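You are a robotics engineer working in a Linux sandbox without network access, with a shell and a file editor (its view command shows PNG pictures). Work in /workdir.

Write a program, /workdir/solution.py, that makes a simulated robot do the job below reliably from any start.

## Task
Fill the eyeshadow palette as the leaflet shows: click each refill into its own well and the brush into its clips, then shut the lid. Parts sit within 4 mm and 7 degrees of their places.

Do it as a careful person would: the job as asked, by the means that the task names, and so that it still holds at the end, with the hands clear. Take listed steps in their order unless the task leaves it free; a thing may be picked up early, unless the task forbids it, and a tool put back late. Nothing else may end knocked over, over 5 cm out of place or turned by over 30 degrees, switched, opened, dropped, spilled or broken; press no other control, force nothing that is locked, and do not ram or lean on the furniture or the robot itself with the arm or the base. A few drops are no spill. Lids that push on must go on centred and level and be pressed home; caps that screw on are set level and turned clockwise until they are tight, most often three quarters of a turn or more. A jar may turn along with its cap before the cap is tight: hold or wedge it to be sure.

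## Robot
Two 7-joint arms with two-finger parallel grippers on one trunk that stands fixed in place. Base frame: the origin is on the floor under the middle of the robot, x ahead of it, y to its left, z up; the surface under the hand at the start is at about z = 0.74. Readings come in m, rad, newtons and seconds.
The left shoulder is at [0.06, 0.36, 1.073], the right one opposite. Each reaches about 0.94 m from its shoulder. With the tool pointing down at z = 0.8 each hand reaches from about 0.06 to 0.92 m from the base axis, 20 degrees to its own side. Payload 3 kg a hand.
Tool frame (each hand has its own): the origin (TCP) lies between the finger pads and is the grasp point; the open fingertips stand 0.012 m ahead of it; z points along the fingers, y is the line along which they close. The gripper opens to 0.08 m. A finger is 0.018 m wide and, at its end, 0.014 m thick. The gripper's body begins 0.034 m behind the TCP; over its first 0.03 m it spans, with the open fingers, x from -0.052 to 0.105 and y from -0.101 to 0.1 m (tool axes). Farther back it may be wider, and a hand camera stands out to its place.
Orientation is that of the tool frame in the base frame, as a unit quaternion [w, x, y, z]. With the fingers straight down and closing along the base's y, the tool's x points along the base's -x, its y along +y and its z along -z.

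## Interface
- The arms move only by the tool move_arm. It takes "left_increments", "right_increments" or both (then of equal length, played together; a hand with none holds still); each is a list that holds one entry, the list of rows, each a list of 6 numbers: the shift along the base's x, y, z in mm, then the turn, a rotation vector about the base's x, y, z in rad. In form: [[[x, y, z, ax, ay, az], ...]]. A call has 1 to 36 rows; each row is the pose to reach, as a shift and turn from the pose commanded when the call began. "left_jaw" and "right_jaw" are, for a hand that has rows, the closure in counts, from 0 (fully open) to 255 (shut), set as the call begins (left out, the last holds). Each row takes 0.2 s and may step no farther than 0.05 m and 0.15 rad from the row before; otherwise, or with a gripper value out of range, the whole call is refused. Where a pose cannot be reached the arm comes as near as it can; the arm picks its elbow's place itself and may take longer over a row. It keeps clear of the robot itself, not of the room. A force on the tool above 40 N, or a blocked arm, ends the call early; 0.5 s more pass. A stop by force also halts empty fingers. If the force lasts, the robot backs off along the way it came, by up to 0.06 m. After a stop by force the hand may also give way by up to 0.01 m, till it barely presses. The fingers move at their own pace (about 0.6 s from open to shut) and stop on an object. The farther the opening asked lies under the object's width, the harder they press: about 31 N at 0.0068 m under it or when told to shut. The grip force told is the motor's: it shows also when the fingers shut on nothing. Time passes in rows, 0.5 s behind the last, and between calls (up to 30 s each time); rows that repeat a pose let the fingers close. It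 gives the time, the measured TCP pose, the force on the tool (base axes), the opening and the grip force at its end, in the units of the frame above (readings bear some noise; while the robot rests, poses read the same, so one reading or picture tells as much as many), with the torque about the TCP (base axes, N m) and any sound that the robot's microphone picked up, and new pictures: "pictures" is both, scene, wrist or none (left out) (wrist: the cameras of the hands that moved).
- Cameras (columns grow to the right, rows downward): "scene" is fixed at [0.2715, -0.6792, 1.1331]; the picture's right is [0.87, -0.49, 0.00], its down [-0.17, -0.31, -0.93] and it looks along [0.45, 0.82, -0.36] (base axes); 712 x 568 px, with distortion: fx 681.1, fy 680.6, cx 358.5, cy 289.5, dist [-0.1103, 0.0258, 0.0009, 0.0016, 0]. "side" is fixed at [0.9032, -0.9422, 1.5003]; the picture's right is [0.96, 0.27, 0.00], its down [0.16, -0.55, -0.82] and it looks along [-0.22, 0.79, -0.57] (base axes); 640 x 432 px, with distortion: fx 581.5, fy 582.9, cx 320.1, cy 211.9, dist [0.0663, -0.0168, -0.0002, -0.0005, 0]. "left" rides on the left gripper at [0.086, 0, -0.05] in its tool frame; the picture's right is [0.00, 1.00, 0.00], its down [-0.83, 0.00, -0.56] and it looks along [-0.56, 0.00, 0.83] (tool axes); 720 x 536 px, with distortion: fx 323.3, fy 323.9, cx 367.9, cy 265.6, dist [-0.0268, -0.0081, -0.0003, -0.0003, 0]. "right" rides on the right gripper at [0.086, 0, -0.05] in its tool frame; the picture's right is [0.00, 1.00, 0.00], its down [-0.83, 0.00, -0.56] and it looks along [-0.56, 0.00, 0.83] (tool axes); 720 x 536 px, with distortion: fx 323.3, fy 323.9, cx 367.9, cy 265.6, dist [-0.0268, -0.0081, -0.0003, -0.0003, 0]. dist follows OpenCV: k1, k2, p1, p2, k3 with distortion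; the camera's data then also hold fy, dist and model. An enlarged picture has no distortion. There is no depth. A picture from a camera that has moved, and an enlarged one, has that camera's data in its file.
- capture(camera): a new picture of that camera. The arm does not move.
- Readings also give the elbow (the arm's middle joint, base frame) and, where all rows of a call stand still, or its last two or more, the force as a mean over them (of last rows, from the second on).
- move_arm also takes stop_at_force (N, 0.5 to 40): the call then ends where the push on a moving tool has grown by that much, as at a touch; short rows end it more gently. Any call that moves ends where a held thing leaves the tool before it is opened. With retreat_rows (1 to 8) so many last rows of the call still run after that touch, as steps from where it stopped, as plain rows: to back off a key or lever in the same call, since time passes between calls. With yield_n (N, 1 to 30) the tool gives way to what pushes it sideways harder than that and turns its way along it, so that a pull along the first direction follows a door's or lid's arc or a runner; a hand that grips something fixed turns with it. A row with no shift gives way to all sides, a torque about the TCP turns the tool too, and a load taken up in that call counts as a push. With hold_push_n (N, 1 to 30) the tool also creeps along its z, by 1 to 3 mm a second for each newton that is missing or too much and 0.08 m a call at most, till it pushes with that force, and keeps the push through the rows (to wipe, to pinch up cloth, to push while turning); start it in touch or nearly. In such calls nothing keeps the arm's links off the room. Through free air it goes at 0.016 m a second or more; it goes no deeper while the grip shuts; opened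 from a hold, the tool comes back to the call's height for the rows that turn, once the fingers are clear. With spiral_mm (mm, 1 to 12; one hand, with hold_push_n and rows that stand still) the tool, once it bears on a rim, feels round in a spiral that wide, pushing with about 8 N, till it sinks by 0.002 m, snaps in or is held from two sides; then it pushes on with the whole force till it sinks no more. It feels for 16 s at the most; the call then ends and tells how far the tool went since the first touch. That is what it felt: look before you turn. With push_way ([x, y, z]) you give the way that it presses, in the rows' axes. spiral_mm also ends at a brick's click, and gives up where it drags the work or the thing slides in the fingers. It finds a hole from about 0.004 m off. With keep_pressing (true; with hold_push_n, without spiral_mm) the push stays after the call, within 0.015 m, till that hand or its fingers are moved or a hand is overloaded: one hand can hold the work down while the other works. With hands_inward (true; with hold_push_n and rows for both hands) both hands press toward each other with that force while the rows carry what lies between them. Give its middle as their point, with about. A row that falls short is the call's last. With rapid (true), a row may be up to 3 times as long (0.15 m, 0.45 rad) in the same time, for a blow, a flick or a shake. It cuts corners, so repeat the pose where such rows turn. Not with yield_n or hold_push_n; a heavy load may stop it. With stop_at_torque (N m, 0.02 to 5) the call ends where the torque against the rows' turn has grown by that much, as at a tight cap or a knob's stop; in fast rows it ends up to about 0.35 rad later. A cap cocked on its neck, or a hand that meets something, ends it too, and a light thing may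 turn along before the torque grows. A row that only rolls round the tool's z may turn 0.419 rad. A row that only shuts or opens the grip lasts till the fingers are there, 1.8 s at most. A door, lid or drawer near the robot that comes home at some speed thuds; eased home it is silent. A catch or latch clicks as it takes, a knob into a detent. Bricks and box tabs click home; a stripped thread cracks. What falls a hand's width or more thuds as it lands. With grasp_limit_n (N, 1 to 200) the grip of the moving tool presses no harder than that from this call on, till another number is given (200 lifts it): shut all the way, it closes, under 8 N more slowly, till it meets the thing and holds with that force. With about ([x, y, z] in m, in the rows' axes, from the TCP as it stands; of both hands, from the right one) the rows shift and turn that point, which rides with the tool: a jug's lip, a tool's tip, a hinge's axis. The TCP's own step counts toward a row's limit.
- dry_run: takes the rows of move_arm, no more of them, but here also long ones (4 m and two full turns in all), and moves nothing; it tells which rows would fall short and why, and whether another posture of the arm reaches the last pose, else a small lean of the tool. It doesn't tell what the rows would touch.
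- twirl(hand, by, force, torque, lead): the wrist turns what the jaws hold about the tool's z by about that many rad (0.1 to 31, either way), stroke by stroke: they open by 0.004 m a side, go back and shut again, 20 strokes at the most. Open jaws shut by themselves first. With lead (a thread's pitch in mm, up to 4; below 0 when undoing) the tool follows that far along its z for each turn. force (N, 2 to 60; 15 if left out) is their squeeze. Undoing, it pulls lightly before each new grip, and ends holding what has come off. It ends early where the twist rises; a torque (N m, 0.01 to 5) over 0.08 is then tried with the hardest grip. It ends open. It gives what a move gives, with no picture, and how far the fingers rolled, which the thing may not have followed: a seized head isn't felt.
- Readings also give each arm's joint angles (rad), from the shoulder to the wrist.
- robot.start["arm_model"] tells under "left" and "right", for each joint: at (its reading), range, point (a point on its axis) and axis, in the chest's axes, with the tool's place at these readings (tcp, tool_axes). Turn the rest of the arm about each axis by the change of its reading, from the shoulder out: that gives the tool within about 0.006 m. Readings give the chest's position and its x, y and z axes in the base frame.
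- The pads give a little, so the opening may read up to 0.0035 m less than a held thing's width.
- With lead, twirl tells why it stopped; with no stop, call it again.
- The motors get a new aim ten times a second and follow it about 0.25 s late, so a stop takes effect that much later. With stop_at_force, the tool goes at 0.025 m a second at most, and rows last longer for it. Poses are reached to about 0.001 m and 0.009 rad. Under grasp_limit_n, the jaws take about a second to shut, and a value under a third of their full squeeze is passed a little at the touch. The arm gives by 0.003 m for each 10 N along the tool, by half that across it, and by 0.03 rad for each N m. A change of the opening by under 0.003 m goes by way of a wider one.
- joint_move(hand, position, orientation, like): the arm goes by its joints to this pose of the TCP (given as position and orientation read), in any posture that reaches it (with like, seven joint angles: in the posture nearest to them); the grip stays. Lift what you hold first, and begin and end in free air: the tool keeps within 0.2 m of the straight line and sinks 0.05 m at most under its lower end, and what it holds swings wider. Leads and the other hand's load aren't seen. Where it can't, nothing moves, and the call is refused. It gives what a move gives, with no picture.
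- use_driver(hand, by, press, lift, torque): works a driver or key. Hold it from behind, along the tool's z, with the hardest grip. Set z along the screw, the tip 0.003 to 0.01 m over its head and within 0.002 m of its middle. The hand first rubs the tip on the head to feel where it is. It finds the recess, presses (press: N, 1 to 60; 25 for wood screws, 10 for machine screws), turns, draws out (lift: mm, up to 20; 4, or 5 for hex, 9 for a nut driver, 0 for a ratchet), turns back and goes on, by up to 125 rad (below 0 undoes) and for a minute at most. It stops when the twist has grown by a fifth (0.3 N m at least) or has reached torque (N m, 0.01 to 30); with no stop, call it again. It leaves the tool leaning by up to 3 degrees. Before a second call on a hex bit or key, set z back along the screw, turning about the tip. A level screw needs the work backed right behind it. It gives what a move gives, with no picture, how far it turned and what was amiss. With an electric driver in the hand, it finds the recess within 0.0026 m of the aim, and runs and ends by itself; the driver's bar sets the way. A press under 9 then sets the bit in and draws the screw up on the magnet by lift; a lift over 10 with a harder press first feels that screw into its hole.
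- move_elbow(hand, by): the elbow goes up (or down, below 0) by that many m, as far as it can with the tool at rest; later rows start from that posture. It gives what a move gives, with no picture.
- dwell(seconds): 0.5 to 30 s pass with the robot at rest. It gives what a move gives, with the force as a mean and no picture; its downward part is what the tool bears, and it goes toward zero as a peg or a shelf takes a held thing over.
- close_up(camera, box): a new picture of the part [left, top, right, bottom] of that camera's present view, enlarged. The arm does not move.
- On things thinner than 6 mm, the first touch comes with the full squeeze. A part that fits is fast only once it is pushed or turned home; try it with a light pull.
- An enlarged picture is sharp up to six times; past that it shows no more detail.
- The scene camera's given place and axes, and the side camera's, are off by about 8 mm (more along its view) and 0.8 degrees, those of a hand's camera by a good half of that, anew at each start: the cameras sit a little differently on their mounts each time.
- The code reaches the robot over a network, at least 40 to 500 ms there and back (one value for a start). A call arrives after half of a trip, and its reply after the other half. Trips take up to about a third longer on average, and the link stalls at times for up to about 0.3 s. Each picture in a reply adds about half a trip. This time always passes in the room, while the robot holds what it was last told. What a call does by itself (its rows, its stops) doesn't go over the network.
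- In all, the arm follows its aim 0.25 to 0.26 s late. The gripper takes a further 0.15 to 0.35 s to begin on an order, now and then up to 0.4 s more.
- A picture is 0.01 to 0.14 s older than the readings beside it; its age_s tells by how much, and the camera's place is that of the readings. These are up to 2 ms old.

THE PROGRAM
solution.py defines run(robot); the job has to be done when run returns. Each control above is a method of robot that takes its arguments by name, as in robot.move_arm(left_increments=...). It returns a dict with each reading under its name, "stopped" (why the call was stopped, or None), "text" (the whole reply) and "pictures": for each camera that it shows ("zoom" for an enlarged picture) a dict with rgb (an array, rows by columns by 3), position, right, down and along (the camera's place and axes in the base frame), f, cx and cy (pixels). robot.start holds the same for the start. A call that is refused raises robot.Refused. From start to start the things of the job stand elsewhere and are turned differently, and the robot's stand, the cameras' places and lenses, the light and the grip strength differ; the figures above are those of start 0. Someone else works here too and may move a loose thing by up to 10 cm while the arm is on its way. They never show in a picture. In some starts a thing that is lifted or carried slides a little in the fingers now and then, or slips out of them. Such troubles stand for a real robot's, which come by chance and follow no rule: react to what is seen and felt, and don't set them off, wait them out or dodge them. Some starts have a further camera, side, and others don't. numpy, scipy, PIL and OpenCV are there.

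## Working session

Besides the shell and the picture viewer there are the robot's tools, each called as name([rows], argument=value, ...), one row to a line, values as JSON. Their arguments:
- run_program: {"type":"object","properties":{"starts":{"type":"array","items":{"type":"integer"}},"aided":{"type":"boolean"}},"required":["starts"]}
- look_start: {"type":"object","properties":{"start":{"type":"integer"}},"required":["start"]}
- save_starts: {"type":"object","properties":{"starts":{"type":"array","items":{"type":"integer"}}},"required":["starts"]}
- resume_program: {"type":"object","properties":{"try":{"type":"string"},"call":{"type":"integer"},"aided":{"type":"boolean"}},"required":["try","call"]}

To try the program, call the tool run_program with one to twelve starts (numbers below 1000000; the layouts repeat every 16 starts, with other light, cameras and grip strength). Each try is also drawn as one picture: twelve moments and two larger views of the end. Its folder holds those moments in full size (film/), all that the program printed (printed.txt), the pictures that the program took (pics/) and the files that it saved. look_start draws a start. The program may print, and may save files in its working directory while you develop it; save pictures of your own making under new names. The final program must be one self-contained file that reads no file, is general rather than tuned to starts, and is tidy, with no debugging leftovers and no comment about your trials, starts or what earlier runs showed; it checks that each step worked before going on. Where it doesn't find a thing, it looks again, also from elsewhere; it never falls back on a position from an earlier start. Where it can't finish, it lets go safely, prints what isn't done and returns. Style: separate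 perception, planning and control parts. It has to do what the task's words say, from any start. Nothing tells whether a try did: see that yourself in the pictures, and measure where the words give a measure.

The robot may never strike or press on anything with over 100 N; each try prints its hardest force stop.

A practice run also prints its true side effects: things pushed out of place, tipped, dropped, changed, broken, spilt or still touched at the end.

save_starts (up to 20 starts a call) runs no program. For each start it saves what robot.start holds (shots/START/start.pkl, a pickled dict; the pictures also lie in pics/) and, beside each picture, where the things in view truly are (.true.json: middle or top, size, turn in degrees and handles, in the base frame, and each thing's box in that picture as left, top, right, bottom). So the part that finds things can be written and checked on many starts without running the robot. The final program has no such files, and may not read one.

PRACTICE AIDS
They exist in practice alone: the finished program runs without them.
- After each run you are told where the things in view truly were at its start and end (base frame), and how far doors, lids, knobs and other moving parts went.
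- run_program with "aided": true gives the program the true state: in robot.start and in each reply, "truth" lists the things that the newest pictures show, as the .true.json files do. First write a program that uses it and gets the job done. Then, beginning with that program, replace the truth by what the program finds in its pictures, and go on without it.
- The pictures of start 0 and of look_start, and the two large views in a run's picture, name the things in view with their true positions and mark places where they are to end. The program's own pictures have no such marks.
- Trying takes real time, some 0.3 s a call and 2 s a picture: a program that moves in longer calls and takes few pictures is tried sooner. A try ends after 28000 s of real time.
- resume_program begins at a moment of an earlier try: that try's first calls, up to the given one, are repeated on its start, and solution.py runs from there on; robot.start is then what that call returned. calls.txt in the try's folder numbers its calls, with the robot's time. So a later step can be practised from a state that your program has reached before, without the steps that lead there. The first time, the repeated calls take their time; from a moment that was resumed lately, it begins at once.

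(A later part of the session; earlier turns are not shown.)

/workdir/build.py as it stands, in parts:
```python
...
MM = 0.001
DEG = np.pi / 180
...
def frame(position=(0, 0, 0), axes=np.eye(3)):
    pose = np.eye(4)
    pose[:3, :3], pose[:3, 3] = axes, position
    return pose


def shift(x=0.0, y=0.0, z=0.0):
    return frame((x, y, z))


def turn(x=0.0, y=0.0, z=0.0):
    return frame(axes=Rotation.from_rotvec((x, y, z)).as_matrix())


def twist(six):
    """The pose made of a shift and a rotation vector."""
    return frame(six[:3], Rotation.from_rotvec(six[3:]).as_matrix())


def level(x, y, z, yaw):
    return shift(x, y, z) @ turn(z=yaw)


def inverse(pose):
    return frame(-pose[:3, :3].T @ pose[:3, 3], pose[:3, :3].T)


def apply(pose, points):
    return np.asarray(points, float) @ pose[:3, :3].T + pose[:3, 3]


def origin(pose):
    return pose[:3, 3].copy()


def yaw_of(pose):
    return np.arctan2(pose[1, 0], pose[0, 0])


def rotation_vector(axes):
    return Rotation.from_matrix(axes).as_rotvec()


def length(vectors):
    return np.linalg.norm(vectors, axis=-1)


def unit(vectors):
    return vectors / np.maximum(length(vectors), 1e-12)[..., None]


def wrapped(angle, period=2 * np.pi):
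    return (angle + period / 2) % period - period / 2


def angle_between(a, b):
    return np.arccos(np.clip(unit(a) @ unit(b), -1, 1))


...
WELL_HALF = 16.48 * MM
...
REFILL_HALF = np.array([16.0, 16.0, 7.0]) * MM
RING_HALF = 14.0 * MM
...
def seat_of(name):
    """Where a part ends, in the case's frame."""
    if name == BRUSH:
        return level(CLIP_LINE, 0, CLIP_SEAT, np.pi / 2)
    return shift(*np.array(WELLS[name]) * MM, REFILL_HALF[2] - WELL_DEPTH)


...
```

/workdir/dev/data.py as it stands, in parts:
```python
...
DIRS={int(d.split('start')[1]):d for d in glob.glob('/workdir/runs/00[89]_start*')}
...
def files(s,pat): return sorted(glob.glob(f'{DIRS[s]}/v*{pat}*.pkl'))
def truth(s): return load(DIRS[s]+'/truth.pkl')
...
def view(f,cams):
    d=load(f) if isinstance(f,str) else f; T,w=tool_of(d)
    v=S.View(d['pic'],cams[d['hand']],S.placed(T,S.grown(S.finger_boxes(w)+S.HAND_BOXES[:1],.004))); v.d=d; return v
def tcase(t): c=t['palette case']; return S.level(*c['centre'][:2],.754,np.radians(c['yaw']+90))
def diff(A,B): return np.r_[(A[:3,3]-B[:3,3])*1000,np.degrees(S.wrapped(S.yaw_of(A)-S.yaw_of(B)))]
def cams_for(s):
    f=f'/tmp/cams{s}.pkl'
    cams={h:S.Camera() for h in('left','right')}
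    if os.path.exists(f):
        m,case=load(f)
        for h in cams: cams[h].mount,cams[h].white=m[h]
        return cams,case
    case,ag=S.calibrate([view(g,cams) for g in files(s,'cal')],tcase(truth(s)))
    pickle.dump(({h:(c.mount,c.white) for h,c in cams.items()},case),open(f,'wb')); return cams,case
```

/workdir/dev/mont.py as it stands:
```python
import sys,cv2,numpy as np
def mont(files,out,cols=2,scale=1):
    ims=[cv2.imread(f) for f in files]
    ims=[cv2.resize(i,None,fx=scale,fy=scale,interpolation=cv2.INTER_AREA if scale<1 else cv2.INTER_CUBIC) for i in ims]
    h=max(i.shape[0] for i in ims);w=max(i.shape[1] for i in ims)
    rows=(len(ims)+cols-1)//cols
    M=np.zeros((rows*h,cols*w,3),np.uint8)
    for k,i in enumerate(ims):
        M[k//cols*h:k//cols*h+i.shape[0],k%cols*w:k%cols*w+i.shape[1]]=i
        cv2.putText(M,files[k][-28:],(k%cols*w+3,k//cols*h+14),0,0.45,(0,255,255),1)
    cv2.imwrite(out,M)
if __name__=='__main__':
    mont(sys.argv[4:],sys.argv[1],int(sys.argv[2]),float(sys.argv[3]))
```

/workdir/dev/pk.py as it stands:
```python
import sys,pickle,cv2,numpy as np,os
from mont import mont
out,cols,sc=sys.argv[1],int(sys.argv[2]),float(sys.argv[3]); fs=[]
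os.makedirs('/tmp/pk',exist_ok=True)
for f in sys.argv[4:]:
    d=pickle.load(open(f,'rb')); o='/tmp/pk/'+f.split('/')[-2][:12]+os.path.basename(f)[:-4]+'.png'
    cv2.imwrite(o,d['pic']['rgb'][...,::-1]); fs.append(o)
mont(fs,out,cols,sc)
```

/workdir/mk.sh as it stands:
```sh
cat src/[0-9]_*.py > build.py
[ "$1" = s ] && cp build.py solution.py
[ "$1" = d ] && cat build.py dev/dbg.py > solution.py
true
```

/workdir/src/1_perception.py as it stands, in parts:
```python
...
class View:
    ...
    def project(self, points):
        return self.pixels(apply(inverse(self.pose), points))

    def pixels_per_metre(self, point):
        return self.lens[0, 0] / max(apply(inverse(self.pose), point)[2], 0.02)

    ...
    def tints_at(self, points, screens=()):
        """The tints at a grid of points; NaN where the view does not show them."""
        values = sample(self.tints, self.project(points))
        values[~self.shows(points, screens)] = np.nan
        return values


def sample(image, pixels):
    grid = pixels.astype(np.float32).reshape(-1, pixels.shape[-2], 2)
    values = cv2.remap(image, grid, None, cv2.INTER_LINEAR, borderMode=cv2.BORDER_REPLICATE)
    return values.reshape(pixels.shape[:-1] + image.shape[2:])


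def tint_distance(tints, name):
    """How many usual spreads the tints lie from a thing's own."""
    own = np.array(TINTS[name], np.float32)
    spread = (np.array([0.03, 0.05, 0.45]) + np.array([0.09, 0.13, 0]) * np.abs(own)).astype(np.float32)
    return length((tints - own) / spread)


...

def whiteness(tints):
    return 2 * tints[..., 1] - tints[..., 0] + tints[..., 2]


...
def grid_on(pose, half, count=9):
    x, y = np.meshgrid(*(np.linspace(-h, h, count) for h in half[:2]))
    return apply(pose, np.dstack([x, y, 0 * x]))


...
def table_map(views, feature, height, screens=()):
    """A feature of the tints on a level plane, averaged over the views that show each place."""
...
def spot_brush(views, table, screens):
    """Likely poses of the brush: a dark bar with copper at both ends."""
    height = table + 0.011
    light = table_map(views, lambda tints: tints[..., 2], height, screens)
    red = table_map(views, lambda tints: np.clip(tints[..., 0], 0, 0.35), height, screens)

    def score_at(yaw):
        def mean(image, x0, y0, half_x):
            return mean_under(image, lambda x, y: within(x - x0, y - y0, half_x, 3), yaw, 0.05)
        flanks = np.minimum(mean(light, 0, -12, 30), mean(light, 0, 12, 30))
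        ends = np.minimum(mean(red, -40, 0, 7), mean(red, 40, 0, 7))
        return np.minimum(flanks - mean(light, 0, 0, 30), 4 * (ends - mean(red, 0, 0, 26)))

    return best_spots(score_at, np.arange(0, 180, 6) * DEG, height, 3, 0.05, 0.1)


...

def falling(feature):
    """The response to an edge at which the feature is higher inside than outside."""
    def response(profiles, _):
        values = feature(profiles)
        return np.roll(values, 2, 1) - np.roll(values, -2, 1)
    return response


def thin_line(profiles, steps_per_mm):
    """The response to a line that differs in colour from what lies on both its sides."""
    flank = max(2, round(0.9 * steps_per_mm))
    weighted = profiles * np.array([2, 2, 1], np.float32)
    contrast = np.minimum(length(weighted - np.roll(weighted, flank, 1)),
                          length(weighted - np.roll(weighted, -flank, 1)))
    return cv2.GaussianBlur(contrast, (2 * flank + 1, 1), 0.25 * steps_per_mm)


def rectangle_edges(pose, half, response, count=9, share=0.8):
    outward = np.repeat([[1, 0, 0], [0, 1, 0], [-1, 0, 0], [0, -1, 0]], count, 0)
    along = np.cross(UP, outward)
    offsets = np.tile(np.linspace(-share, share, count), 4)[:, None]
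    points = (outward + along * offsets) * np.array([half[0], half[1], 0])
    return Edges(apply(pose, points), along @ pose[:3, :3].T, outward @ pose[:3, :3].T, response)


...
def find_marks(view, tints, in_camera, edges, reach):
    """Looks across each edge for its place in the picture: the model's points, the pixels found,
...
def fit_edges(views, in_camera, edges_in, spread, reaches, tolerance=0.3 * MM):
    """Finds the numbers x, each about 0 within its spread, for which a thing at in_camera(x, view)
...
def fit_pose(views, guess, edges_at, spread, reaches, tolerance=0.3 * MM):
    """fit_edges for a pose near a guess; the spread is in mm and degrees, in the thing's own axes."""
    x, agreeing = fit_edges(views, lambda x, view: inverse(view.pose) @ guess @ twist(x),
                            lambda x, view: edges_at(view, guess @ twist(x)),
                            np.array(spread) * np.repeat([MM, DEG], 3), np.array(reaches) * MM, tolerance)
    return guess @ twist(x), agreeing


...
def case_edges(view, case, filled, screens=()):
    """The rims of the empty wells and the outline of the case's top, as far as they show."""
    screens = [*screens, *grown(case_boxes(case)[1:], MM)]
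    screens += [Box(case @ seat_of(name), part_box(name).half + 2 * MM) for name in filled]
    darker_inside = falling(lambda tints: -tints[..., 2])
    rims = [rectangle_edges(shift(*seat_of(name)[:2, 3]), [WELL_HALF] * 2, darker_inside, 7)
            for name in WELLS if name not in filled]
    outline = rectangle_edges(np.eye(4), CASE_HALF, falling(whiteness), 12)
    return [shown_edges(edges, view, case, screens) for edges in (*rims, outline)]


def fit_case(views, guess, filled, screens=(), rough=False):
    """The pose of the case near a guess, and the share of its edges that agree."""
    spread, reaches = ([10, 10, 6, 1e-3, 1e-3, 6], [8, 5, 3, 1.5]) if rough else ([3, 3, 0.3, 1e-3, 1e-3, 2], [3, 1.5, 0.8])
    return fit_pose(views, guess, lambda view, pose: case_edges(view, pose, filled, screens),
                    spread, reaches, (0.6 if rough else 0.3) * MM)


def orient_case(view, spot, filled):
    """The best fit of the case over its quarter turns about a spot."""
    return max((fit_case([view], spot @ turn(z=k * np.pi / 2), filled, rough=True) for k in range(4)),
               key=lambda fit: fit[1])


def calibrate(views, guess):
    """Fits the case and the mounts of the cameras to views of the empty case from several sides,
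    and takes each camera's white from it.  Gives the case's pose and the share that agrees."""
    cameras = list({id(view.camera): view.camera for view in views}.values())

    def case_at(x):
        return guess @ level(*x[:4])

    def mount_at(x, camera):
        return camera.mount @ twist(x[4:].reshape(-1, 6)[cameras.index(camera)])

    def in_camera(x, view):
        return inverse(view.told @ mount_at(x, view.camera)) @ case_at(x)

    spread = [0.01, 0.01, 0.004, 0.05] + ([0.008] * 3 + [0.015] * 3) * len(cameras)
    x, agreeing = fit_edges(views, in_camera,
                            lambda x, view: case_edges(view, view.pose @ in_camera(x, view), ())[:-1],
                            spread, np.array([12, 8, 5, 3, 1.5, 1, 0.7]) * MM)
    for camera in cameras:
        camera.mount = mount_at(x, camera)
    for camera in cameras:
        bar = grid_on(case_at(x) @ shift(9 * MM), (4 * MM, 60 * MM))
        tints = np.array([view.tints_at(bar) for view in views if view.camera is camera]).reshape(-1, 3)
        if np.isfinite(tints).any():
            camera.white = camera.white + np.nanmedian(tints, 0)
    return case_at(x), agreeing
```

```bash
cd /workdir && sed -i 's/\[10, 10, 6, 1e-3, 1e-3, 6\], \[8, 5, 3, 1.5\]/[10, 10, 6, 1e-3, 1e-3, 6], [14, 9, 5, 3, 1.5]/' src/1_perception.py && sh mk.sh && cat > /tmp/t2.py <<'E'
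import sys; sys.path.insert(0,'/workdir/dev')
from data import *
for s in (16,19,20):
    cams,case=cams_for(s)
    print(s,diff(case,tcase(truth(s))).round(2))
    for f in files(s,'cal'):
        v=view(f,cams)
        p,a=S.fit_pose([v],case,lambda view,pose:S.case_edges(view,pose,())[:-1],[3,3,3,3,3,3],[1.5,1,.7])
        e=S.inverse(case)@p
        out=[]
        for ed in S.case_edges(v,p,()):
            if not len(ed.points): continue
            pts,found,across,clear=S.find_marks(v,v.tints,S.inverse(v.pose)@p,ed,.001)
            m=-((v.project(S.apply(p,pts))-found)*across).sum(1)*1000
            out.append((ed.outward,m,clear))
        def bys(o):
            n=np.concatenate([a[0] for a in o]);m=np.concatenate([a[1] for a in o]);c=np.concatenate([a[2] for a in o])
            return np.array([np.median(m[c&(n@d>.9)]) if (c&(n@d>.9)).any() else 9 for d in([1,0,0],[0,1,0],[-1,0,0],[0,-1,0])]).round(2)
        print('  ',v.d['hand'][0],round(a,2),(e[:3,3]*1000).round(2),np.degrees(S.rotation_vector(e[:3,:3])).round(2),'wells',bys(out[:-1]),'outl',bys(out[-1:]),'eye',S.unit(S.apply(S.inverse(case),S.origin(v.pose))).round(1),v.d['pic'].get('age_s'))
E
python3 /tmp/t2.py
```

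```text
16 [ 0.23 -0.21  0.99  0.06]
   l 1.0 [-0.29  0.18 -0.37] [ 0.15 -0.18  0.02] wells [-0.01 -0.05 -0.01 -0.09] outl [0.04 0.42 0.28 0.06] eye [ 0.2 -0.7  0.7] 0.121
   l 1.0 [-0.65 -0.13 -0.78] [0.15 0.02 0.07] wells [-0.06 -0.04 -0.04 -0.03] outl [-0.05  0.23  0.39  0.26] eye [0.5 0.2 0.8] 0.098
   l 1.0 [-0.03  0.04 -0.49] [ 0.22 -0.2   0.11] wells [-0.01 -0.02 -0.02 -0.06] outl [0.13 0.32 0.25 0.1 ] eye [ 0.1 -0.3  1. ] 0.112
   l 0.98 [ 0.26 -0.05 -0.32] [-0.06 -0.2   0.04] wells [-0.06 -0.03 -0.07 -0.02] outl [0.36 0.31 0.05 0.06] eye [-0.6 -0.2  0.8] 0.1
   r 0.95 [-0.47  0.63 -0.78] [-0.05  0.58 -0.26] wells [ 0.01  0.01 -0.01  0.02] outl [-0.25  0.08  0.23  0.06] eye [ 0.7 -0.1  0.7] 0.127
   r 1.0 [ 0.26 -0.71 -1.15] [-0.58  0.28 -0.24] wells [ 0.02 -0.02  0.03 -0.02] outl [ 0.   -0.09  0.06  0.15] eye [0.  0.5 0.8] 0.118
   r 1.0 [-0.26  0.24 -1.5 ] [ 0.03  0.61 -0.24] wells [ 0.01 -0.    0.01 -0.  ] outl [-0.05  0.09  0.15  0.05] eye [ 0.3 -0.   1. ] 0.099
   r 1.0 [-0.07  1.16 -1.13] [ 0.52  0.24 -0.23] wells [-0.01 -0.03 -0.01 -0.03] outl [-0.01  0.19  0.02 -0.03] eye [-0.1 -0.6  0.8] 0.113
19 [ 0.84 -1.2   0.37  0.56]
   l 1.0 [-0.52  0.45  0.52] [-0.19  0.29 -0.08] wells [-0.03 -0.03 -0.06 -0.03] outl [0.26 0.2  0.04 0.17] eye [-0.7  0.3  0.7] 0.037
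   l 1.0 [ 0.1   0.18 -0.12] [-0.25  0.17 -0.  ] wells [-0.03 -0.04 -0.04 -0.06] outl [ 0.22  0.22  0.13 -0.01] eye [-0.1 -0.5  0.8] 0.027
   l 1.0 [-0.12  0.03 -0.03] [ 0.02  0.17 -0.02] wells [-0.04 -0.06 -0.06 -0.05] outl [0.21 0.16 0.32 0.2 ] eye [-0.3  0.1  1. ] 0.038
   l 1.0 [-1.14  0.26  0.42] [ 0.1   0.05 -0.06] wells [-0.02 -0.06 -0.02 -0.03] outl [ 0.21 -0.01  0.16  0.25] eye [0.2 0.6 0.8] 0.016
   r 0.99 [-0.21  0.15 -0.3 ] [ 0.02 -0.57 -0.18] wells [-0.04 -0.04 -0.06 -0.09] outl [0.38 0.35 0.07 0.01] eye [-0.5 -0.5  0.6] 0.048
   r 1.0 [-0.29  0.38 -1.03] [ 0.51 -0.16 -0.11] wells [-0.04 -0.03 -0.11 -0.1 ] outl [0.42 0.35 0.32 0.04] eye [ 0.2 -0.5  0.8] 0.022
   r 1.0 [ 0.27  0.17 -0.69] [ 0.18 -0.48 -0.06] wells [-0.04 -0.07 -0.06 -0.07] outl [0.31 0.28 0.23 0.21] eye [-0.3 -0.3  0.9] 0.026
   r 1.0 [0.51 0.01 0.25] [-0.49 -0.39 -0.13] wells [-0.05 -0.07 -0.06 -0.08] outl [0.35 0.24 0.13 0.3 ] eye [-0.6  0.3  0.8] 0.02
20 [-0.29  0.67  0.04  0.02]
   l 1.0 [ 0.02  0.21 -0.06] [-0.17 -0.1   0.07] wells [-0.04 -0.04 -0.05 -0.05] outl [0.22 0.36 0.23 0.03] eye [-0.1 -0.7  0.7] 0.036
   l 0.98 [-0.57 -0.02 -0.61] [ 0.01 -0.13  0.11] wells [-0.07 -0.07 -0.05 -0.05] outl [-0.11  0.32  0.38  0.38] eye [ 0.5 -0.1  0.9] 0.019
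   l 0.99 [-0.01  0.05 -0.53] [-0.04  0.1   0.1 ] wells [-0.05 -0.02 -0.08 -0.06] outl [0.19 0.28 0.21 0.16] eye [-0.1 -0.3  1. ] 0.034
   l 0.99 [ 0.12 -0.16 -0.28] [-0.18  0.23  0.05] wells [-0.06 -0.05 -0.09 -0.04] outl [0.34 0.21 0.07 0.14] eye [-0.6  0.1  0.8] 0.017
   r 0.99 [ 0.01  0.09 -0.2 ] [ 0.14  0.44 -0.07] wells [-0.06 -0.04 -0.05 -0.07] outl [-0.07  0.31  0.36  0.  ] eye [ 0.6 -0.5  0.7] 0.023
   r 1.0 [ 0.43 -0.05 -0.31] [-0.38  0.27 -0.11] wells [-0.08 -0.07 -0.06 -0.1 ] outl [-0.06  0.71  0.4   0.27] eye [0.5 0.3 0.8] 0.039
   r 1.0 [-0.08  0.28 -0.47] [ 0.1   0.39 -0.15] wells [-0.06 -0.03 -0.02 -0.03] outl [0.08 0.35 0.4  0.21] eye [ 0.2 -0.2  1. ] 0.031
   r 0.99 [ 0.15  0.94 -0.57] [ 0.51  0.18 -0.08] wells [-0.08 -0.05 -0.05 -0.09] outl [0.24 0.34 0.5  0.05] eye [-0.2 -0.6  0.8] 0.047
```

```bash
cd /workdir && python3 dev/pk.py /tmp/m.png 4 0.55 runs/008_start16/v*cal*.pkl
```

```text
(no output)
```

View /tmp/m.png

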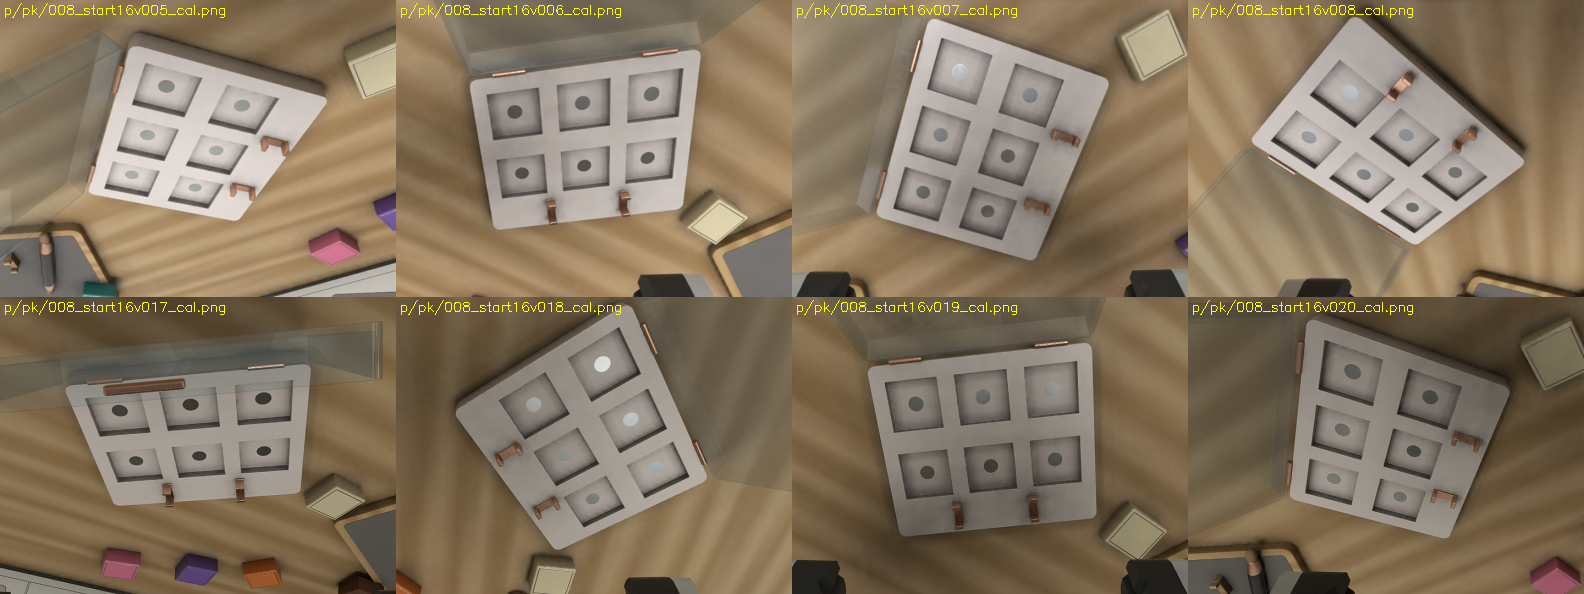

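```bash
cd /workdir && cat > /tmp/t3.py <<'E'
import sys; sys.path.insert(0,'/workdir/dev')
from data import *
from scipy.optimize import least_squares
for s in (16,19,20,23,24):
    cams,case=cams_for(s); T=tcase(truth(s))
    for h in('left','right'):
        obs=[]
        for f in files(s,'cal'):
            v=view(f,cams)
            if v.d['hand']!=h: continue
            p,a=S.fit_pose([v],case,lambda view,pose:S.case_edges(view,pose,())[:-1],[9,9,9,9,9,9],[1.5,1,.7,.5],.0001)
            obs.append((v.told,S.inverse(v.pose)@p))
        def res(x):
            o=[]
            for told,inc in obs:
                e=S.inverse(T@S.level(*x[:4]))@told@S.twist(x[4:])@inc
                o+=[*e[:3,3]*1000,*np.degrees(S.rotation_vector(e[:3,:3]))*5]
            return np.array(o)
        r=least_squares(res,np.zeros(10),x_scale='jac'); C=np.linalg.inv(r.jac.T@r.jac)
        print(s,h[0],(r.x[:3]*1000).round(2),np.degrees(r.x[3]).round(2),'mount',(r.x[4:7]*1000).round(1),np.degrees(r.x[7:]).round(2),'rms',np.sqrt((r.fun.reshape(-1,6)**2).mean(0)).round(2),'sd',(np.sqrt(np.diag(C))[[2,4,5,6]]*1000).round(1))
E
python3 /tmp/t3.py
```

```text
16 l [-0.22 -0.03  0.72] 0.14 mount [-1.2 -2.5 -7.9] [-0.14  0.59  0.16] rms [0.14 0.06 0.08 0.26 0.15 0.05] sd [2.6 1.8 1.5 2.2]
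16 r [ 0.55  0.95 -0.66] -0.02 mount [ 2.   0.7 -4.9] [ 0.4  -0.15  0.21] rms [0.03 0.13 0.08 0.13 0.11 0.11] sd [2.6 1.8 1.6 2.3]
19 l [ 0.55 -0.01 -0.04] 0.1 mount [-0.7 -4.5  8.4] [ 0.39 -0.29 -0.01] rms [0.03 0.09 0.21 0.28 0.33 0.09] sd [2.6 1.8 1.5 2.2]
19 r [ 0.8  -1.26 -1.61] 0.13 mount [-1.5 -0.9  1.6] [ 0.04  0.07 -0.13] rms [0.16 0.16 0.4  0.1  0.17 0.11] sd [2.6 1.7 1.5 2.2]
20 l [-1.07 -0.71  0.19] -0.19 mount [2.4 0.1 6. ] [ 0.28 -0.14  0.28] rms [0.16 0.08 0.15 0.36 0.32 0.1 ] sd [2.6 1.7 1.5 2.2]
20 r [ 0.03  0.03 -1.36] -0.07 mount [-2.3 -1.7  2.6] [-0.49 -0.34  0.14] rms [0.05 0.07 0.1  0.19 0.2  0.11] sd [2.6 1.7 1.5 2.2]
23 l [ 0.37  0.7  -0.34] -0.27 mount [-0.1  4.9  9.4] [ 0.09 -0.03  0.41] rms [0.07 0.06 0.02 0.19 0.14 0.07] sd [2.6 1.7 1.5 2.2]
23 r [-0.52  0.17 -1.34] -0.16 mount [0.3 1.9 1.6] [0.33 0.01 0.04] rms [0.18 0.08 0.11 0.18 0.2  0.04] sd [2.6 1.7 1.5 2.2]
24 l [-0.62 -0.5  -0.2 ] 0.54 mount [-1.6 -1.5  6.1] [ 0.57 -0.58  0.17] rms [0.08 0.06 0.04 0.24 0.24 0.1 ] sd [2.6 1.7 1.5 2.2]
24 r [-0.16  0.51 -1.44] 0.53 mount [-2.7  0.2  8.4] [-0.46  0.17 -0.41] rms [0.03 0.08 0.18 0.31 0.36 0.08] sd [2.6 1.6 1.5 2.2]
```

```bash
cd /workdir && python3 - <<'E'
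p='src/1_perception.py'; s=open(p).read()
a=s.index('def falling(feature):'); b=s.index('def thin_line')
s=s[:a]+'''def step_in(feature, inside):
    """The response to an edge inside which a feature is higher (inside = 1) or lower (-1)."""
    def response(profiles, _):
        values = np.exp(feature(profiles))
        return inside * (np.roll(values, 2, 1) - np.roll(values, -2, 1)) / values.mean(1, keepdims=True)
    return response


'''+s[b:]
s=s.replace('''    darker_inside = falling(lambda tints: -tints[..., 2])
    rims = [rectangle_edges(shift(*seat_of(name)[:2, 3]), [WELL_HALF] * 2, darker_inside, 7)''','''    rims = [rectangle_edges(shift(*seat_of(name)[:2, 3]), [WELL_HALF] * 2, step_in(brightness, -1), 7)''')
s=s.replace('falling(whiteness)','step_in(whiteness, 1)')
s=s.replace('''def whiteness(tints):''','''def brightness(tints):
    return tints[..., 2]


def whiteness(tints):''')
s=s.replace("table_map(views, lambda tints: tints[..., 2], height, screens)","table_map(views, brightness, height, screens)")
a=s.index('def fit_case('); b=s.index('def orient_case')
s=s[:a]+'''def fit_case(views, guess, filled, screens=(), rough=False):
    """The pose of the case near a guess, and the share of its edges that agree."""
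    def edges_at(view, pose):
        return case_edges(view, pose, filled, screens)

    if rough:
        return fit_pose(views, guess, edges_at, [10, 10, 5, 0.01, 0.01, 6], [14, 9, 5, 3, 1.5], 0.6 * MM)
    return fit_pose(views, guess, edges_at, [3, 3, 1, 0.1, 0.1, 2], [4, 2, 1, 0.7])


'''+s[b:]
a=s.index('def calibrate(')
s=s[:a]+'''def calibrate(views, guess):
    """Fits the case and a camera's mount to its views of the empty case from several sides, and
    takes the camera's white from them.  Gives the case's pose and the share of edges that agree."""
    camera = views[0].camera

    def in_camera(x, view):
        return inverse(view.pose @ twist(x[4:])) @ guess @ level(*x[:4])

    x, agreeing = fit_edges(views, in_camera,
                            lambda x, view: case_edges(view, view.pose @ in_camera(x, view), ())[:-1],
                            [0.01, 0.01, 0.004, 0.05] + [0.008] * 3 + [0.015] * 3,
                            np.array([14, 9, 5, 3, 1.5, 1, 0.7]) * MM)
    case = guess @ level(*x[:4])
    if agreeing > 0.6:
        camera.mount = camera.mount @ twist(x[4:])
        bar = grid_on(case @ shift(9 * MM), (4 * MM, 60 * MM))
        tints = np.array([view.tints_at(bar) for view in views]).reshape(-1, 3)
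        camera.white = camera.white + np.nanmedian(tints, 0)
    return case, agreeing


# ---- the refills ---------------------------------------------------------------------

RING = rectangle_edges(shift(z=REFILL_HALF[2]), [RING_HALF] * 2, thin_line, 9, 0.85)


def patch_near(view, name, point):
    """The outline of the patch of a refill's colour that lies nearest to a point, or None."""
    scale = view.pixels_per_metre(point)
    mask = (cv2.blur(tint_distance(view.tints, name), (5, 5)) < 2.2).astype(np.uint8)
    size = int(2.5 * MM * scale) | 1
    mask = cv2.morphologyEx(mask, cv2.MORPH_CLOSE, np.ones((size, size), np.uint8))
    mask = cv2.morphologyEx(mask, cv2.MORPH_OPEN, np.ones((2 * size + 1,) * 2, np.uint8))
    outlines = [outline[:, 0] for outline in cv2.findContours(mask, cv2.RETR_EXTERNAL, cv2.CHAIN_APPROX_NONE)[0]
                if cv2.contourArea(outline) > (14 * MM * scale) ** 2]
    return min(outlines, key=lambda outline: length(outline.mean(0) - view.project(point)), default=None)


def ring_guesses(view, middle, upright):
    """Rough poses of a refill whose colour patch has its middle at a point, best first."""
    scale = view.pixels_per_metre(middle)
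    weighted = view.tints * np.array([2, 2, 1], np.float32)
    packed = np.clip(weighted * 40 + 128, 0, 255).astype(np.uint8)
    smooth = (cv2.medianBlur(packed, int(2.5 * MM * scale) | 3).astype(np.float32) - 128) / 40
    lines = cv2.GaussianBlur(np.clip(length(weighted - smooth) - 0.04, 0, 0.15), (0, 0), 0.7 * MM * scale)
    nudges = np.array(list(itertools.product(np.arange(-7, 7.1), repeat=2))) * MM * scale
    leans = [(0, 0)] + [(lean * np.cos(way), lean * np.sin(way))
                        for lean, ways in ((11 * DEG, 6), (22 * DEG, 12)) for way in np.arange(ways) * 2 * np.pi / ways]
    scored = []
    for lean, yaw in itertools.product(leans, np.arange(0, 90, 5) * DEG):
        pose = frame(middle, upright) @ turn(*lean) @ turn(z=yaw)
        sides = sample(lines, view.project(apply(pose, RING.points)) + nudges[:, None]).reshape(-1, 4, 9).mean(2)
        scores = sides.mean(1) + sides.min(1)
        aside = view.pose[:3, :2] @ nudges[scores.argmax()] / scale
        scored.append((scores.max(), shift(*aside) @ pose))
    return [pose for _, pose in sorted(scored, key=lambda entry: -entry[0])]


def fit_refill(view, name, near):
    """The pose of a refill that lies about as high and as level as the pose `near`; None if it isn't seen."""
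    outline = patch_near(view, name, origin(near))
    if outline is None:
        return None
    ray = view.ray((outline.min(0) + outline.max(0)) / 2)
    middle = origin(view.pose) + ray * ((origin(near) - origin(view.pose)) @ near[:3, 2]) / (ray @ near[:3, 2])
    fits = []
    for guess in ring_guesses(view, middle, near[:3, :3])[:12:2]:
        fits.append(fit_pose([view], guess, lambda *_: [RING], [8, 8, 8, 15, 15, 10], [2, 1.2, 0.8, 0.5], 0.2 * MM))
        if fits[-1][1] > 0.9:
            break
    pose, agreeing = max(fits, key=lambda fit: fit[1])
    top = view.tints_at(grid_on(pose @ shift(z=REFILL_HALF[2]), [0.01, 0.01])).reshape(-1, 3)
    if agreeing < 0.7 or np.isnan(top).all() or tint_distance(np.nanmedian(top, 0), name) > 3:
        return None
    return pose
'''
open(p,'w').write(s)
p='dev/data.py'; s=open(p).read()
s=s.replace('''    case,ag=S.calibrate([view(g,cams) for g in files(s,'cal')],tcase(truth(s)))
''','''    vs=[view(g,cams) for g in files(s,'cal')]; case={}
    for h in cams:
        case[h],ag=S.calibrate([v for v in vs if v.d['hand']==h],tcase(truth(s)))
        if ag<.95: print('calib',s,h,ag)
''')
open(p,'w').write(s)
E
rm /tmp/cams*.pkl; sh mk.sh; cat > /tmp/t4.py <<'E'
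import sys; sys.path.insert(0,'/workdir/dev')
from data import *
import time
rows=[];t0=time.time()
for s in sorted(DIRS):
    cams,case=cams_for(s)
    for f in files(s,'zoom'):
        n=f.split('_')[-1][:-4]
        if n=='brush': continue
        v=view(f,cams); t=v.d['truth'][n]; c=np.array(t['centre'])
        p=S.fit_refill(v,n,S.shift(c[0]+.005,c[1]-.004,.751))
        if p is None: print(s,n,'none',f); continue
        off=S.origin(case[v.d['hand']])-S.origin(tcase(v.d['truth']))
        e=(S.origin(p)-c-off)*1000; tilt=np.degrees(S.angle_between(p[:3,2],S.UP)); dy=np.degrees(S.wrapped(S.yaw_of(p)-np.radians(t['yaw']),np.pi/2))
        ray=S.unit(c-S.origin(v.pose)); rows.append([*e,e@ray,tilt-t['tilt'],dy if t['tilt']<3 else 0,S.length(c-S.origin(v.pose))])
        if abs(e).max()>3.5 or abs(tilt-t['tilt'])>3: print(s,n,np.round(rows[-1],1),t['tilt'])
rows=np.array(rows); print(len(rows),np.median(rows,0),rows.std(0),time.time()-t0, np.median(rows[:,3]/rows[:,6]/1000))
E
python3 /tmp/t4.py
```

```text
16 cream [ 2.8 -0.  -2.2  3.3  3.2  0.8  0.2] 0
16 teal [ 0.8  1.6 -0.7  1.2  3.2  1.3  0.2] 0
17 purple [ 3.  -0.5 -4.3  5.3  0.2  0.   0.2] 23
17 cream [-1.1  0.5  4.  -4.   0.3  0.4  0.2] 0
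17 pink [ 2.3  0.6 -1.5  2.5  3.4  1.2  0.2] 0
17 teal [ 3.1  0.2 -1.9  3.3  3.3  0.3  0.2] 0
18 purple [ 2.9 -0.1 -4.6  5.4 -0.6  0.   0.2] 17
18 pink [ 1.9 -2.  -2.3  3.3  3.5 -0.9  0.2] 0
18 cream [ 2.7 -0.7 -3.5  4.5  0.2 -0.2  0.2] 0
18 brown [ 3.1  0.2 -4.4  5.4  0.3  0.   0.2] 21
18 orange [ 3.2  0.2 -3.1  4.4  3.4 -0.6  0.2] 0
calib 19 right 0.8755622188905547
19 purple [-2.9 -0.3  3.7 -4.6  0.2 -0.4  0.2] 0
19 cream [ 2.8 -0.3 -2.7  3.8  3.2 -0.6  0.2] 0
20 purple [ 3.4 -1.6 -2.6  4.3  3.2  0.7  0.2] 0
20 brown [ 3.  -0.6 -2.6  3.9  3.1 -0.5  0.2] 0
20 orange [-2.  -0.5  4.1 -4.5  0.1  0.2  0.2] 0
20 pink [ 2.3  0.1 -2.   2.9  3.3 -0.9  0.2] 0
20 teal [ 2.2 -0.1 -1.4  2.4  3.   0.6  0.2] 0
21 purple [ 2.3 -0.8 -2.4  3.4  3.2  0.1  0.2] 0
21 cream [ 2.4  0.8 -1.9  2.7  3.5  1.2  0.2] 0
21 pink [ 2.4  0.  -2.7  3.6  3.2 -1.1  0.2] 0
21 teal [-2.5  0.9  4.8 -5.5  0.2 -0.5  0.2] 0
calib 22 left 0.9
22 purple [ 2.6 -1.  -1.1  2.5  3.   0.2  0.2] 0
22 cream [ 2.  -0.7 -1.4  2.3  3.3 -2.1  0.2] 0
22 pink [ 3.2  0.3 -2.3  3.7  3.4 -1.7  0.2] 0
23 purple [ 3.2  0.1 -2.5  3.7  3.3  0.5  0.2] 0
23 cream [ 0.8 -0.5  0.3  0.3  3.1 -0.7  0.2] 0
23 orange [ 2.6  0.3 -2.1  3.2  3.2 -0.2  0.2] 0
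23 pink [-1.2 -0.3  4.2 -4.2  0.1 -0.2  0.2] 0
23 teal [ 3.5  2.2 -2.7  4.5  3.2 -0.6  0.2] 0
24 purple [ 2.3  0.6 -1.8  2.8  3.4  0.8  0.2] 0
24 cream [ 1.8 -0.1 -2.1  2.7  3.4 -0.3  0.2] 0
25 pink [-1.9 -1.8  4.8 -5.4  0.4  0.2  0.2] 0
25 teal [ 2.8  0.7 -2.7  3.9  3.  -0.4  0.2] 0
26 purple [ 2.3 -1.2 -4.   4.7 -0.2  0.   0.2] 20
26 cream [ 3.  -0.8 -3.6  4.7  3.8 -0.1  0.2] 0
26 pink [ 1.8  0.4 -1.5  2.3  3.4  1.4  0.2] 0
26 teal [ 2.9  0.2 -2.4  3.6  3.1  0.3  0.2] 0
calib 27 right 0.7455357142857143
27 purple [ 2.2 -0.  -3.3  4.   3.2  0.6  0.2] 0
27 cream [ 2.5 -0.4 -3.3  4.1  3.9  0.1  0.2] 0
27 orange [ 2.5 -0.4 -3.2  4.   3.2 -0.   0.2] 0
28 cream [ 2.4  0.4 -0.8  2.   3.1  1.   0.2] 0
28 teal [-1.1 -0.2  3.6 -3.6  0.1  0.3  0.2] 0
29 cream [ 3.7 -0.7 -2.6  4.5  2.7  1.4  0.3] 0
29 orange [-2.3 -0.5  3.8 -4.4  0.   0.3  0.3] 0
30 cream [ 2.8  1.1 -1.9  3.2  3.7  0.8  0.2] 0
30 teal [-1.2 -0.6  4.4 -4.3  0.1  0.3  0.2] 0
31 cream [ 4.3  0.6 -3.2  5.2  3.4 -0.4  0.2] 0
31 brown [ 2.8  0.7 -2.4  3.6  3.   0.5  0.2] 0
31 pink [ 2.   1.2 -1.3  2.3  3.2  0.3  0.2] 0
31 teal [-1.9 -0.6  4.5 -4.8  0.2 -0.3  0.2] 0
96 [ 2.358 -0.07  -2.58   3.6    0.275  0.     0.241] [1.455 0.784 2.209 2.625 1.577 0.601 0.013] 28.398998737335205 0.014628895564095513
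```

```bash
cd /workdir && cat >> dev/data.py <<'E'
def draw(v,pts_list,crop=None,scale=1,gain=1.6):
    im=np.clip(v.d['pic']['rgb'][...,::-1]*gain,0,255).astype(np.uint8)
    if v.d['pic'].get('dist') is not None: im=cv2.undistort(im,v.lens,np.array(v.d['pic']['dist']))
    o=np.zeros(2)
    if crop is not None:
        c=v.project(crop[0]); r=int(crop[1]*v.pixels_per_metre(crop[0])); o=np.round(c)-r
        im=cv2.getRectSubPix(im,(2*r+1,2*r+1),tuple(np.round(c))); scale=crop[2]/(2*r+1)
    im=cv2.resize(im,None,fx=scale,fy=scale,interpolation=cv2.INTER_CUBIC)
    for pts,col in pts_list:
        for q in ((v.project(pts) if pts.shape[-1]==3 else pts)-o+.5)*scale-.5: cv2.circle(im,tuple(int(a*16) for a in q),20,col,-1,cv2.LINE_AA,4)
    return im
def tile(ims,cols,out='/tmp/m.png'):
    h=max(i.shape[0] for i in ims);w=max(i.shape[1] for i in ims); M=np.zeros(((len(ims)+cols-1)//cols*h,cols*w,3),np.uint8)
    for k,i in enumerate(ims): M[k//cols*h:k//cols*h+i.shape[0],k%cols*w:k%cols*w+i.shape[1]]=i
    cv2.imwrite(out,M)
E
cat > /tmp/t5.py <<'E'
import sys; sys.path.insert(0,'/workdir/dev')
from data import *
ims=[]
for s,n in((20,'purple'),(20,'orange'),(18,'cream')):
    cams,case=cams_for(s); f=files(s,'zoom_'+n)[0]
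    v=view(f,cams); t=v.d['truth'][n]; c=np.array(t['centre'])
    p=S.fit_refill(v,n,S.shift(c[0]+.005,c[1]-.004,.751))
    m=S.find_marks(v,v.tints,S.inverse(v.pose)@p,S.RING,.001)
    ims.append(draw(v,[(S.apply(p,S.RING.points[::2]),(0,0,255)),(m[1][1::2],(0,255,0))],(c+[0,0,.005],.024,520)))
tile(ims,3)
E
python3 /tmp/t5.py
```

```text
(no output)
```

View /tmp/m.png

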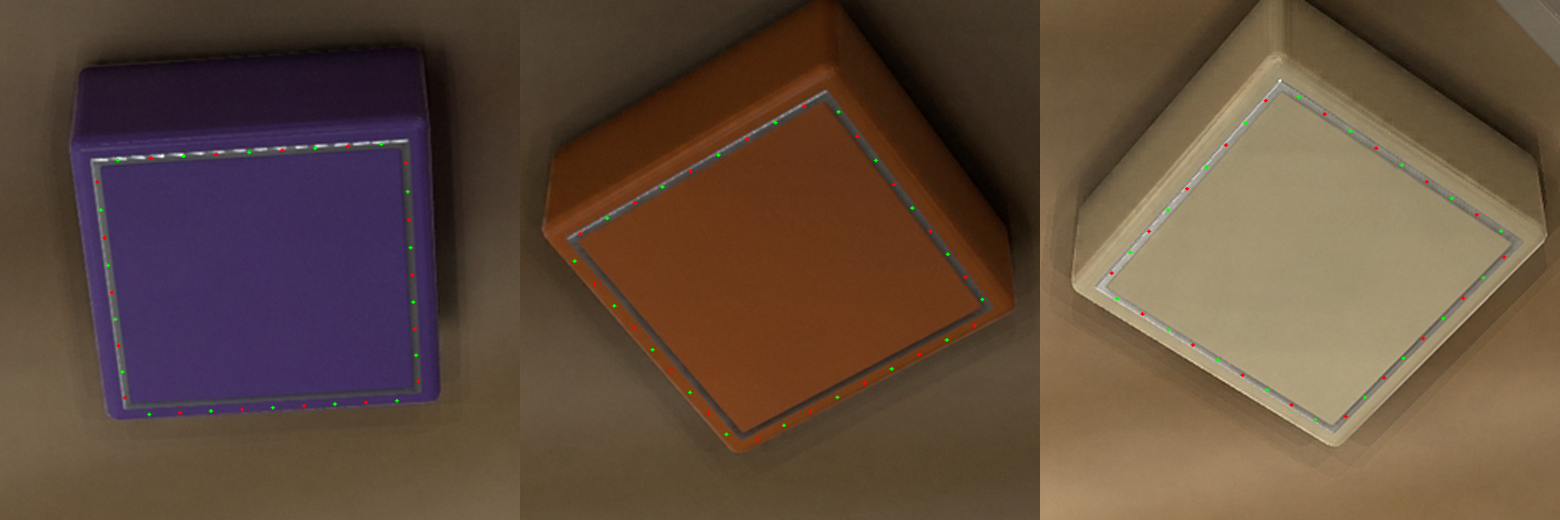

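```bash
cd /workdir && python3 - <<'E'
p='src/1_perception.py'; s=open(p).read()
a=s.index('def thin_line'); b=s.index('def rectangle_edges')
s=s[:a]+'''def line_on(own):
    """The response to a thin line of another colour on a ground of this tint."""
    def response(profiles, steps_per_mm):
        other = cv2.GaussianBlur(length((profiles - own)[..., :2]), (31, 1), 0.22 * steps_per_mm)
        flank = max(2, round(1.0 * steps_per_mm))
        return 2 * (other - 0.5 * (np.roll(other, flank, 1) + np.roll(other, -flank, 1)))
    return response


'''+s[b:]
s=s.replace('''RING = rectangle_edges(shift(z=REFILL_HALF[2]), [RING_HALF] * 2, thin_line, 9, 0.85)


''','''def ring_edges(own):
    return rectangle_edges(shift(z=REFILL_HALF[2]), [RING_HALF] * 2, line_on(own), 9, 0.85)


''')
a=s.index('def ring_guesses'); 
s=s[:a]+'''def ring_guesses(view, own, middle, upright):
    """Rough poses of a refill whose colour patch has its middle at a point, best first."""
    scale = view.pixels_per_metre(middle)
    other = length((view.tints - own)[..., :2])
    lines = cv2.morphologyEx(other, cv2.MORPH_TOPHAT, np.ones((int(1.8 * MM * scale) | 1,) * 2, np.uint8))
    lines = cv2.GaussianBlur(np.clip(lines - 0.03, 0, 0.12), (0, 0), 0.7 * MM * scale)
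    ring = ring_edges(own).points
    nudges = np.array(list(itertools.product(np.arange(-7, 7.1), repeat=2))) * MM * scale
    leans = [(0, 0)] + [(lean * np.cos(way), lean * np.sin(way))
                        for lean, ways in ((11 * DEG, 6), (22 * DEG, 12)) for way in np.arange(ways) * 2 * np.pi / ways]
    scored = []
    for lean, yaw in itertools.product(leans, np.arange(0, 90, 5) * DEG):
        pose = frame(middle, upright) @ turn(*lean) @ turn(z=yaw)
        sides = sample(lines, view.project(apply(pose, ring)) + nudges[:, None]).reshape(-1, 4, 9).mean(2)
        scores = sides.mean(1) + sides.min(1)
        aside = view.pose[:3, :2] @ nudges[scores.argmax()] / scale
        scored.append((scores.max(), shift(*aside) @ pose))
    return [pose for _, pose in sorted(scored, key=lambda entry: -entry[0])]


def fit_refill(view, name, near):
    """The pose of a refill that lies about as high and as level as the pose `near`; None if it isn't seen."""
    outline = patch_near(view, name, origin(near))
    if outline is None:
        return None
    inside = cv2.fillPoly(np.zeros(view.raw.shape[:2], np.uint8), [outline], 1)
    own = np.median(view.tints[inside > 0], 0)
    ray = view.ray((outline.min(0) + outline.max(0)) / 2)
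    middle = origin(view.pose) + ray * ((origin(near) - origin(view.pose)) @ near[:3, 2]) / (ray @ near[:3, 2])
    for guess in ring_guesses(view, own, middle, near[:3, :3])[:12:2]:
        pose, agreeing = fit_pose([view], guess, lambda *_: [ring_edges(own)],
                                  [8, 8, 8, 15, 15, 10], [2, 1.2, 0.8, 0.5], 0.2 * MM)
        if agreeing > 0.8:
            return pose
    return None
'''
open(p,'w').write(s)
E
sed -i 's/^RING_HALF = .*/RING_HALF = 13.75 * MM/' src/0_geometry.py; sh mk.sh; python3 /tmp/t4.py
```

```text
16 pink [ 0.1  0.5  1.5 -0.9  5.4 -0.8  0.3] 0
23 cream [ -5.1   3.5  10.5 -12.    7.    2.5   0.2] 0
24 cream [-1.3 -1.   3.5 -3.7  7.5 -1.4  0.2] 0
28 purple [ 1.5  0.2  0.5  0.4 -3.8  0.   0.2] 17
29 cream [-1.3  0.7  3.  -3.1  4.9  2.1  0.3] 0
30 cream [-0.5  1.4  3.8 -3.3  7.8  1.6  0.2] 0
96 [ 0.071  0.062  0.333 -0.266  0.206  0.     0.241] [0.755 0.572 1.222 1.384 1.51  0.544 0.013] 12.25928282737732 -0.0011062230464772712
```

```bash
cd /workdir && cat > /tmp/t5.py <<'E'
import sys; sys.path.insert(0,'/workdir/dev')
from data import *
ims=[]
for s,n in((23,'cream'),(30,'cream'),(16,'pink')):
    cams,case=cams_for(s); f=files(s,'zoom_'+n)[0]
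    v=view(f,cams); t=v.d['truth'][n]; c=np.array(t['centre'])
    p=S.fit_refill(v,n,S.shift(c[0]+.005,c[1]-.004,.751))
    R=S.ring_edges(S.sample(v.tints,v.project(c[None]+[0,0,.007]))[0])
    m=S.find_marks(v,v.tints,S.inverse(v.pose)@p,R,.001)
    ims.append(draw(v,[(S.apply(p,R.points[::2]),(0,0,255)),(m[1][1::2],(0,255,0))],(c+[0,0,.005],.024,520)))
tile(ims,3)
E
python3 /tmp/t5.py
```

```text
(no output)
```

View /tmp/m.png

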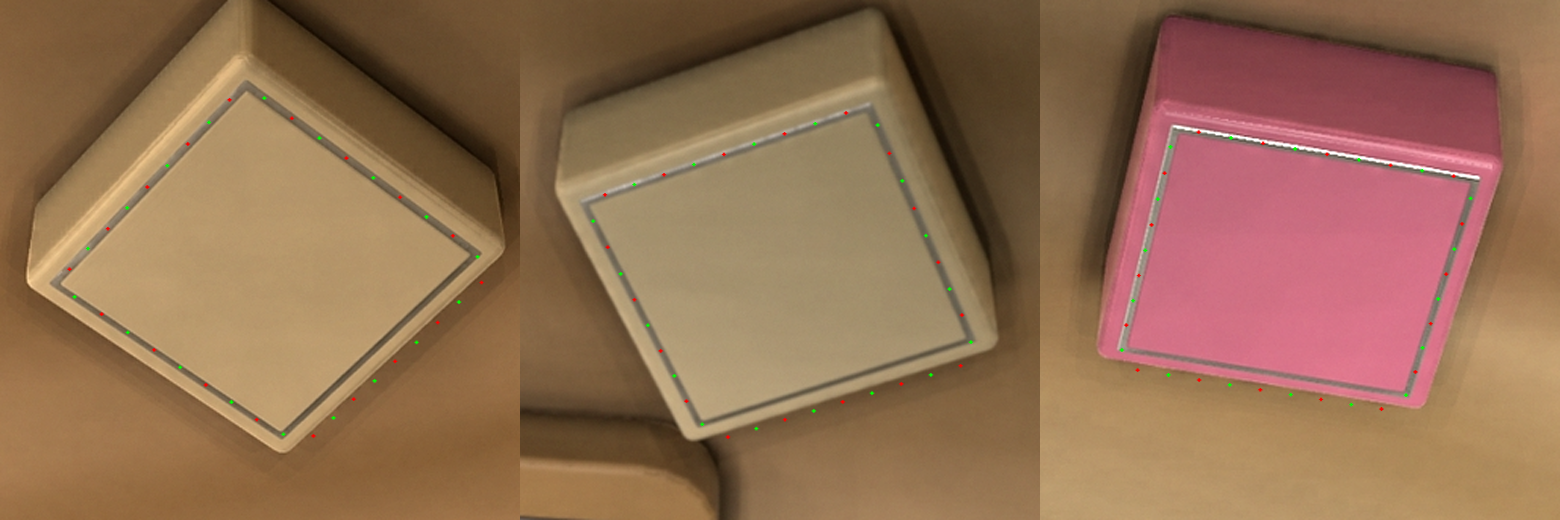

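```bash
cd /workdir && sed -i 's/return 2 \* (other - 0.5 \* (np.roll(other, flank, 1) + np.roll(other, -flank, 1)))/return 2 * (other - np.maximum(np.roll(other, flank, 1), np.roll(other, -flank, 1)))/' src/1_perception.py; sh mk.sh; sed -i 's/abs(e).max()>3.5 or abs(tilt-t\[.tilt.\])>3/abs(e).max()>1.8 or abs(tilt-t["tilt"])>1.5/' /tmp/t4.py; python3 /tmp/t4.py
```

```text
24 pink none /workdir/runs/009_start24/v022_zoom_pink.pkl
25 orange none /workdir/runs/009_start25/v014_zoom_orange.pkl
28 purple none /workdir/runs/009_start28/v010_zoom_purple.pkl
93 [-0.026  0.065  0.477 -0.466  0.296  0.     0.241] [0.537 0.437 0.47  0.576 0.248 0.381 0.013] 12.718010425567627 -0.0019297460757658764
```

```bash
cd /workdir && cat > /tmp/t5.py <<'E'
import sys; sys.path.insert(0,'/workdir/dev')
from data import *
ims=[]
for s,n in((24,'pink'),(25,'orange'),(28,'purple')):
    cams,case=cams_for(s); f=files(s,'zoom_'+n)[0]
    v=view(f,cams); t=v.d['truth'][n]; c=np.array(t['centre'])
    orig=S.fit_pose; log=[]
    def fp(*a,**k):
        r=orig(*a,**k); log.append((a[1],*r)); return r
    S.fit_pose=fp; p=S.fit_refill(v,n,S.shift(c[0]+.005,c[1]-.004,.751)); S.fit_pose=orig
    print([round(l[2],2) for l in log])
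    R=S.ring_edges(S.sample(v.tints,v.project(c[None]+[0,0,.007]))[0]); p=max(log,key=lambda l:l[2])[1]
    m=S.find_marks(v,v.tints,S.inverse(v.pose)@p,R,.001)
    ims.append(draw(v,[(S.apply(p,R.points[::2]),(0,0,255)),(m[1][1::2],(0,255,0)),(S.apply(log[0][0],R.points),(255,0,0))],(c+[0,0,.005],.024,520)))
tile(ims,3)
E
python3 /tmp/t5.py
```

```text
[np.float64(0.75), np.float64(0.75), np.float64(0.75), np.float64(0.75), np.float64(0.75), np.float64(0.75)]
[np.float64(0.78), np.float64(0.78), np.float64(0.78), np.float64(0.78), np.float64(0.78), np.float64(0.78)]
[np.float64(0.75), np.float64(0.75), np.float64(0.75), np.float64(0.75), np.float64(0.75), np.float64(0.75)]
```

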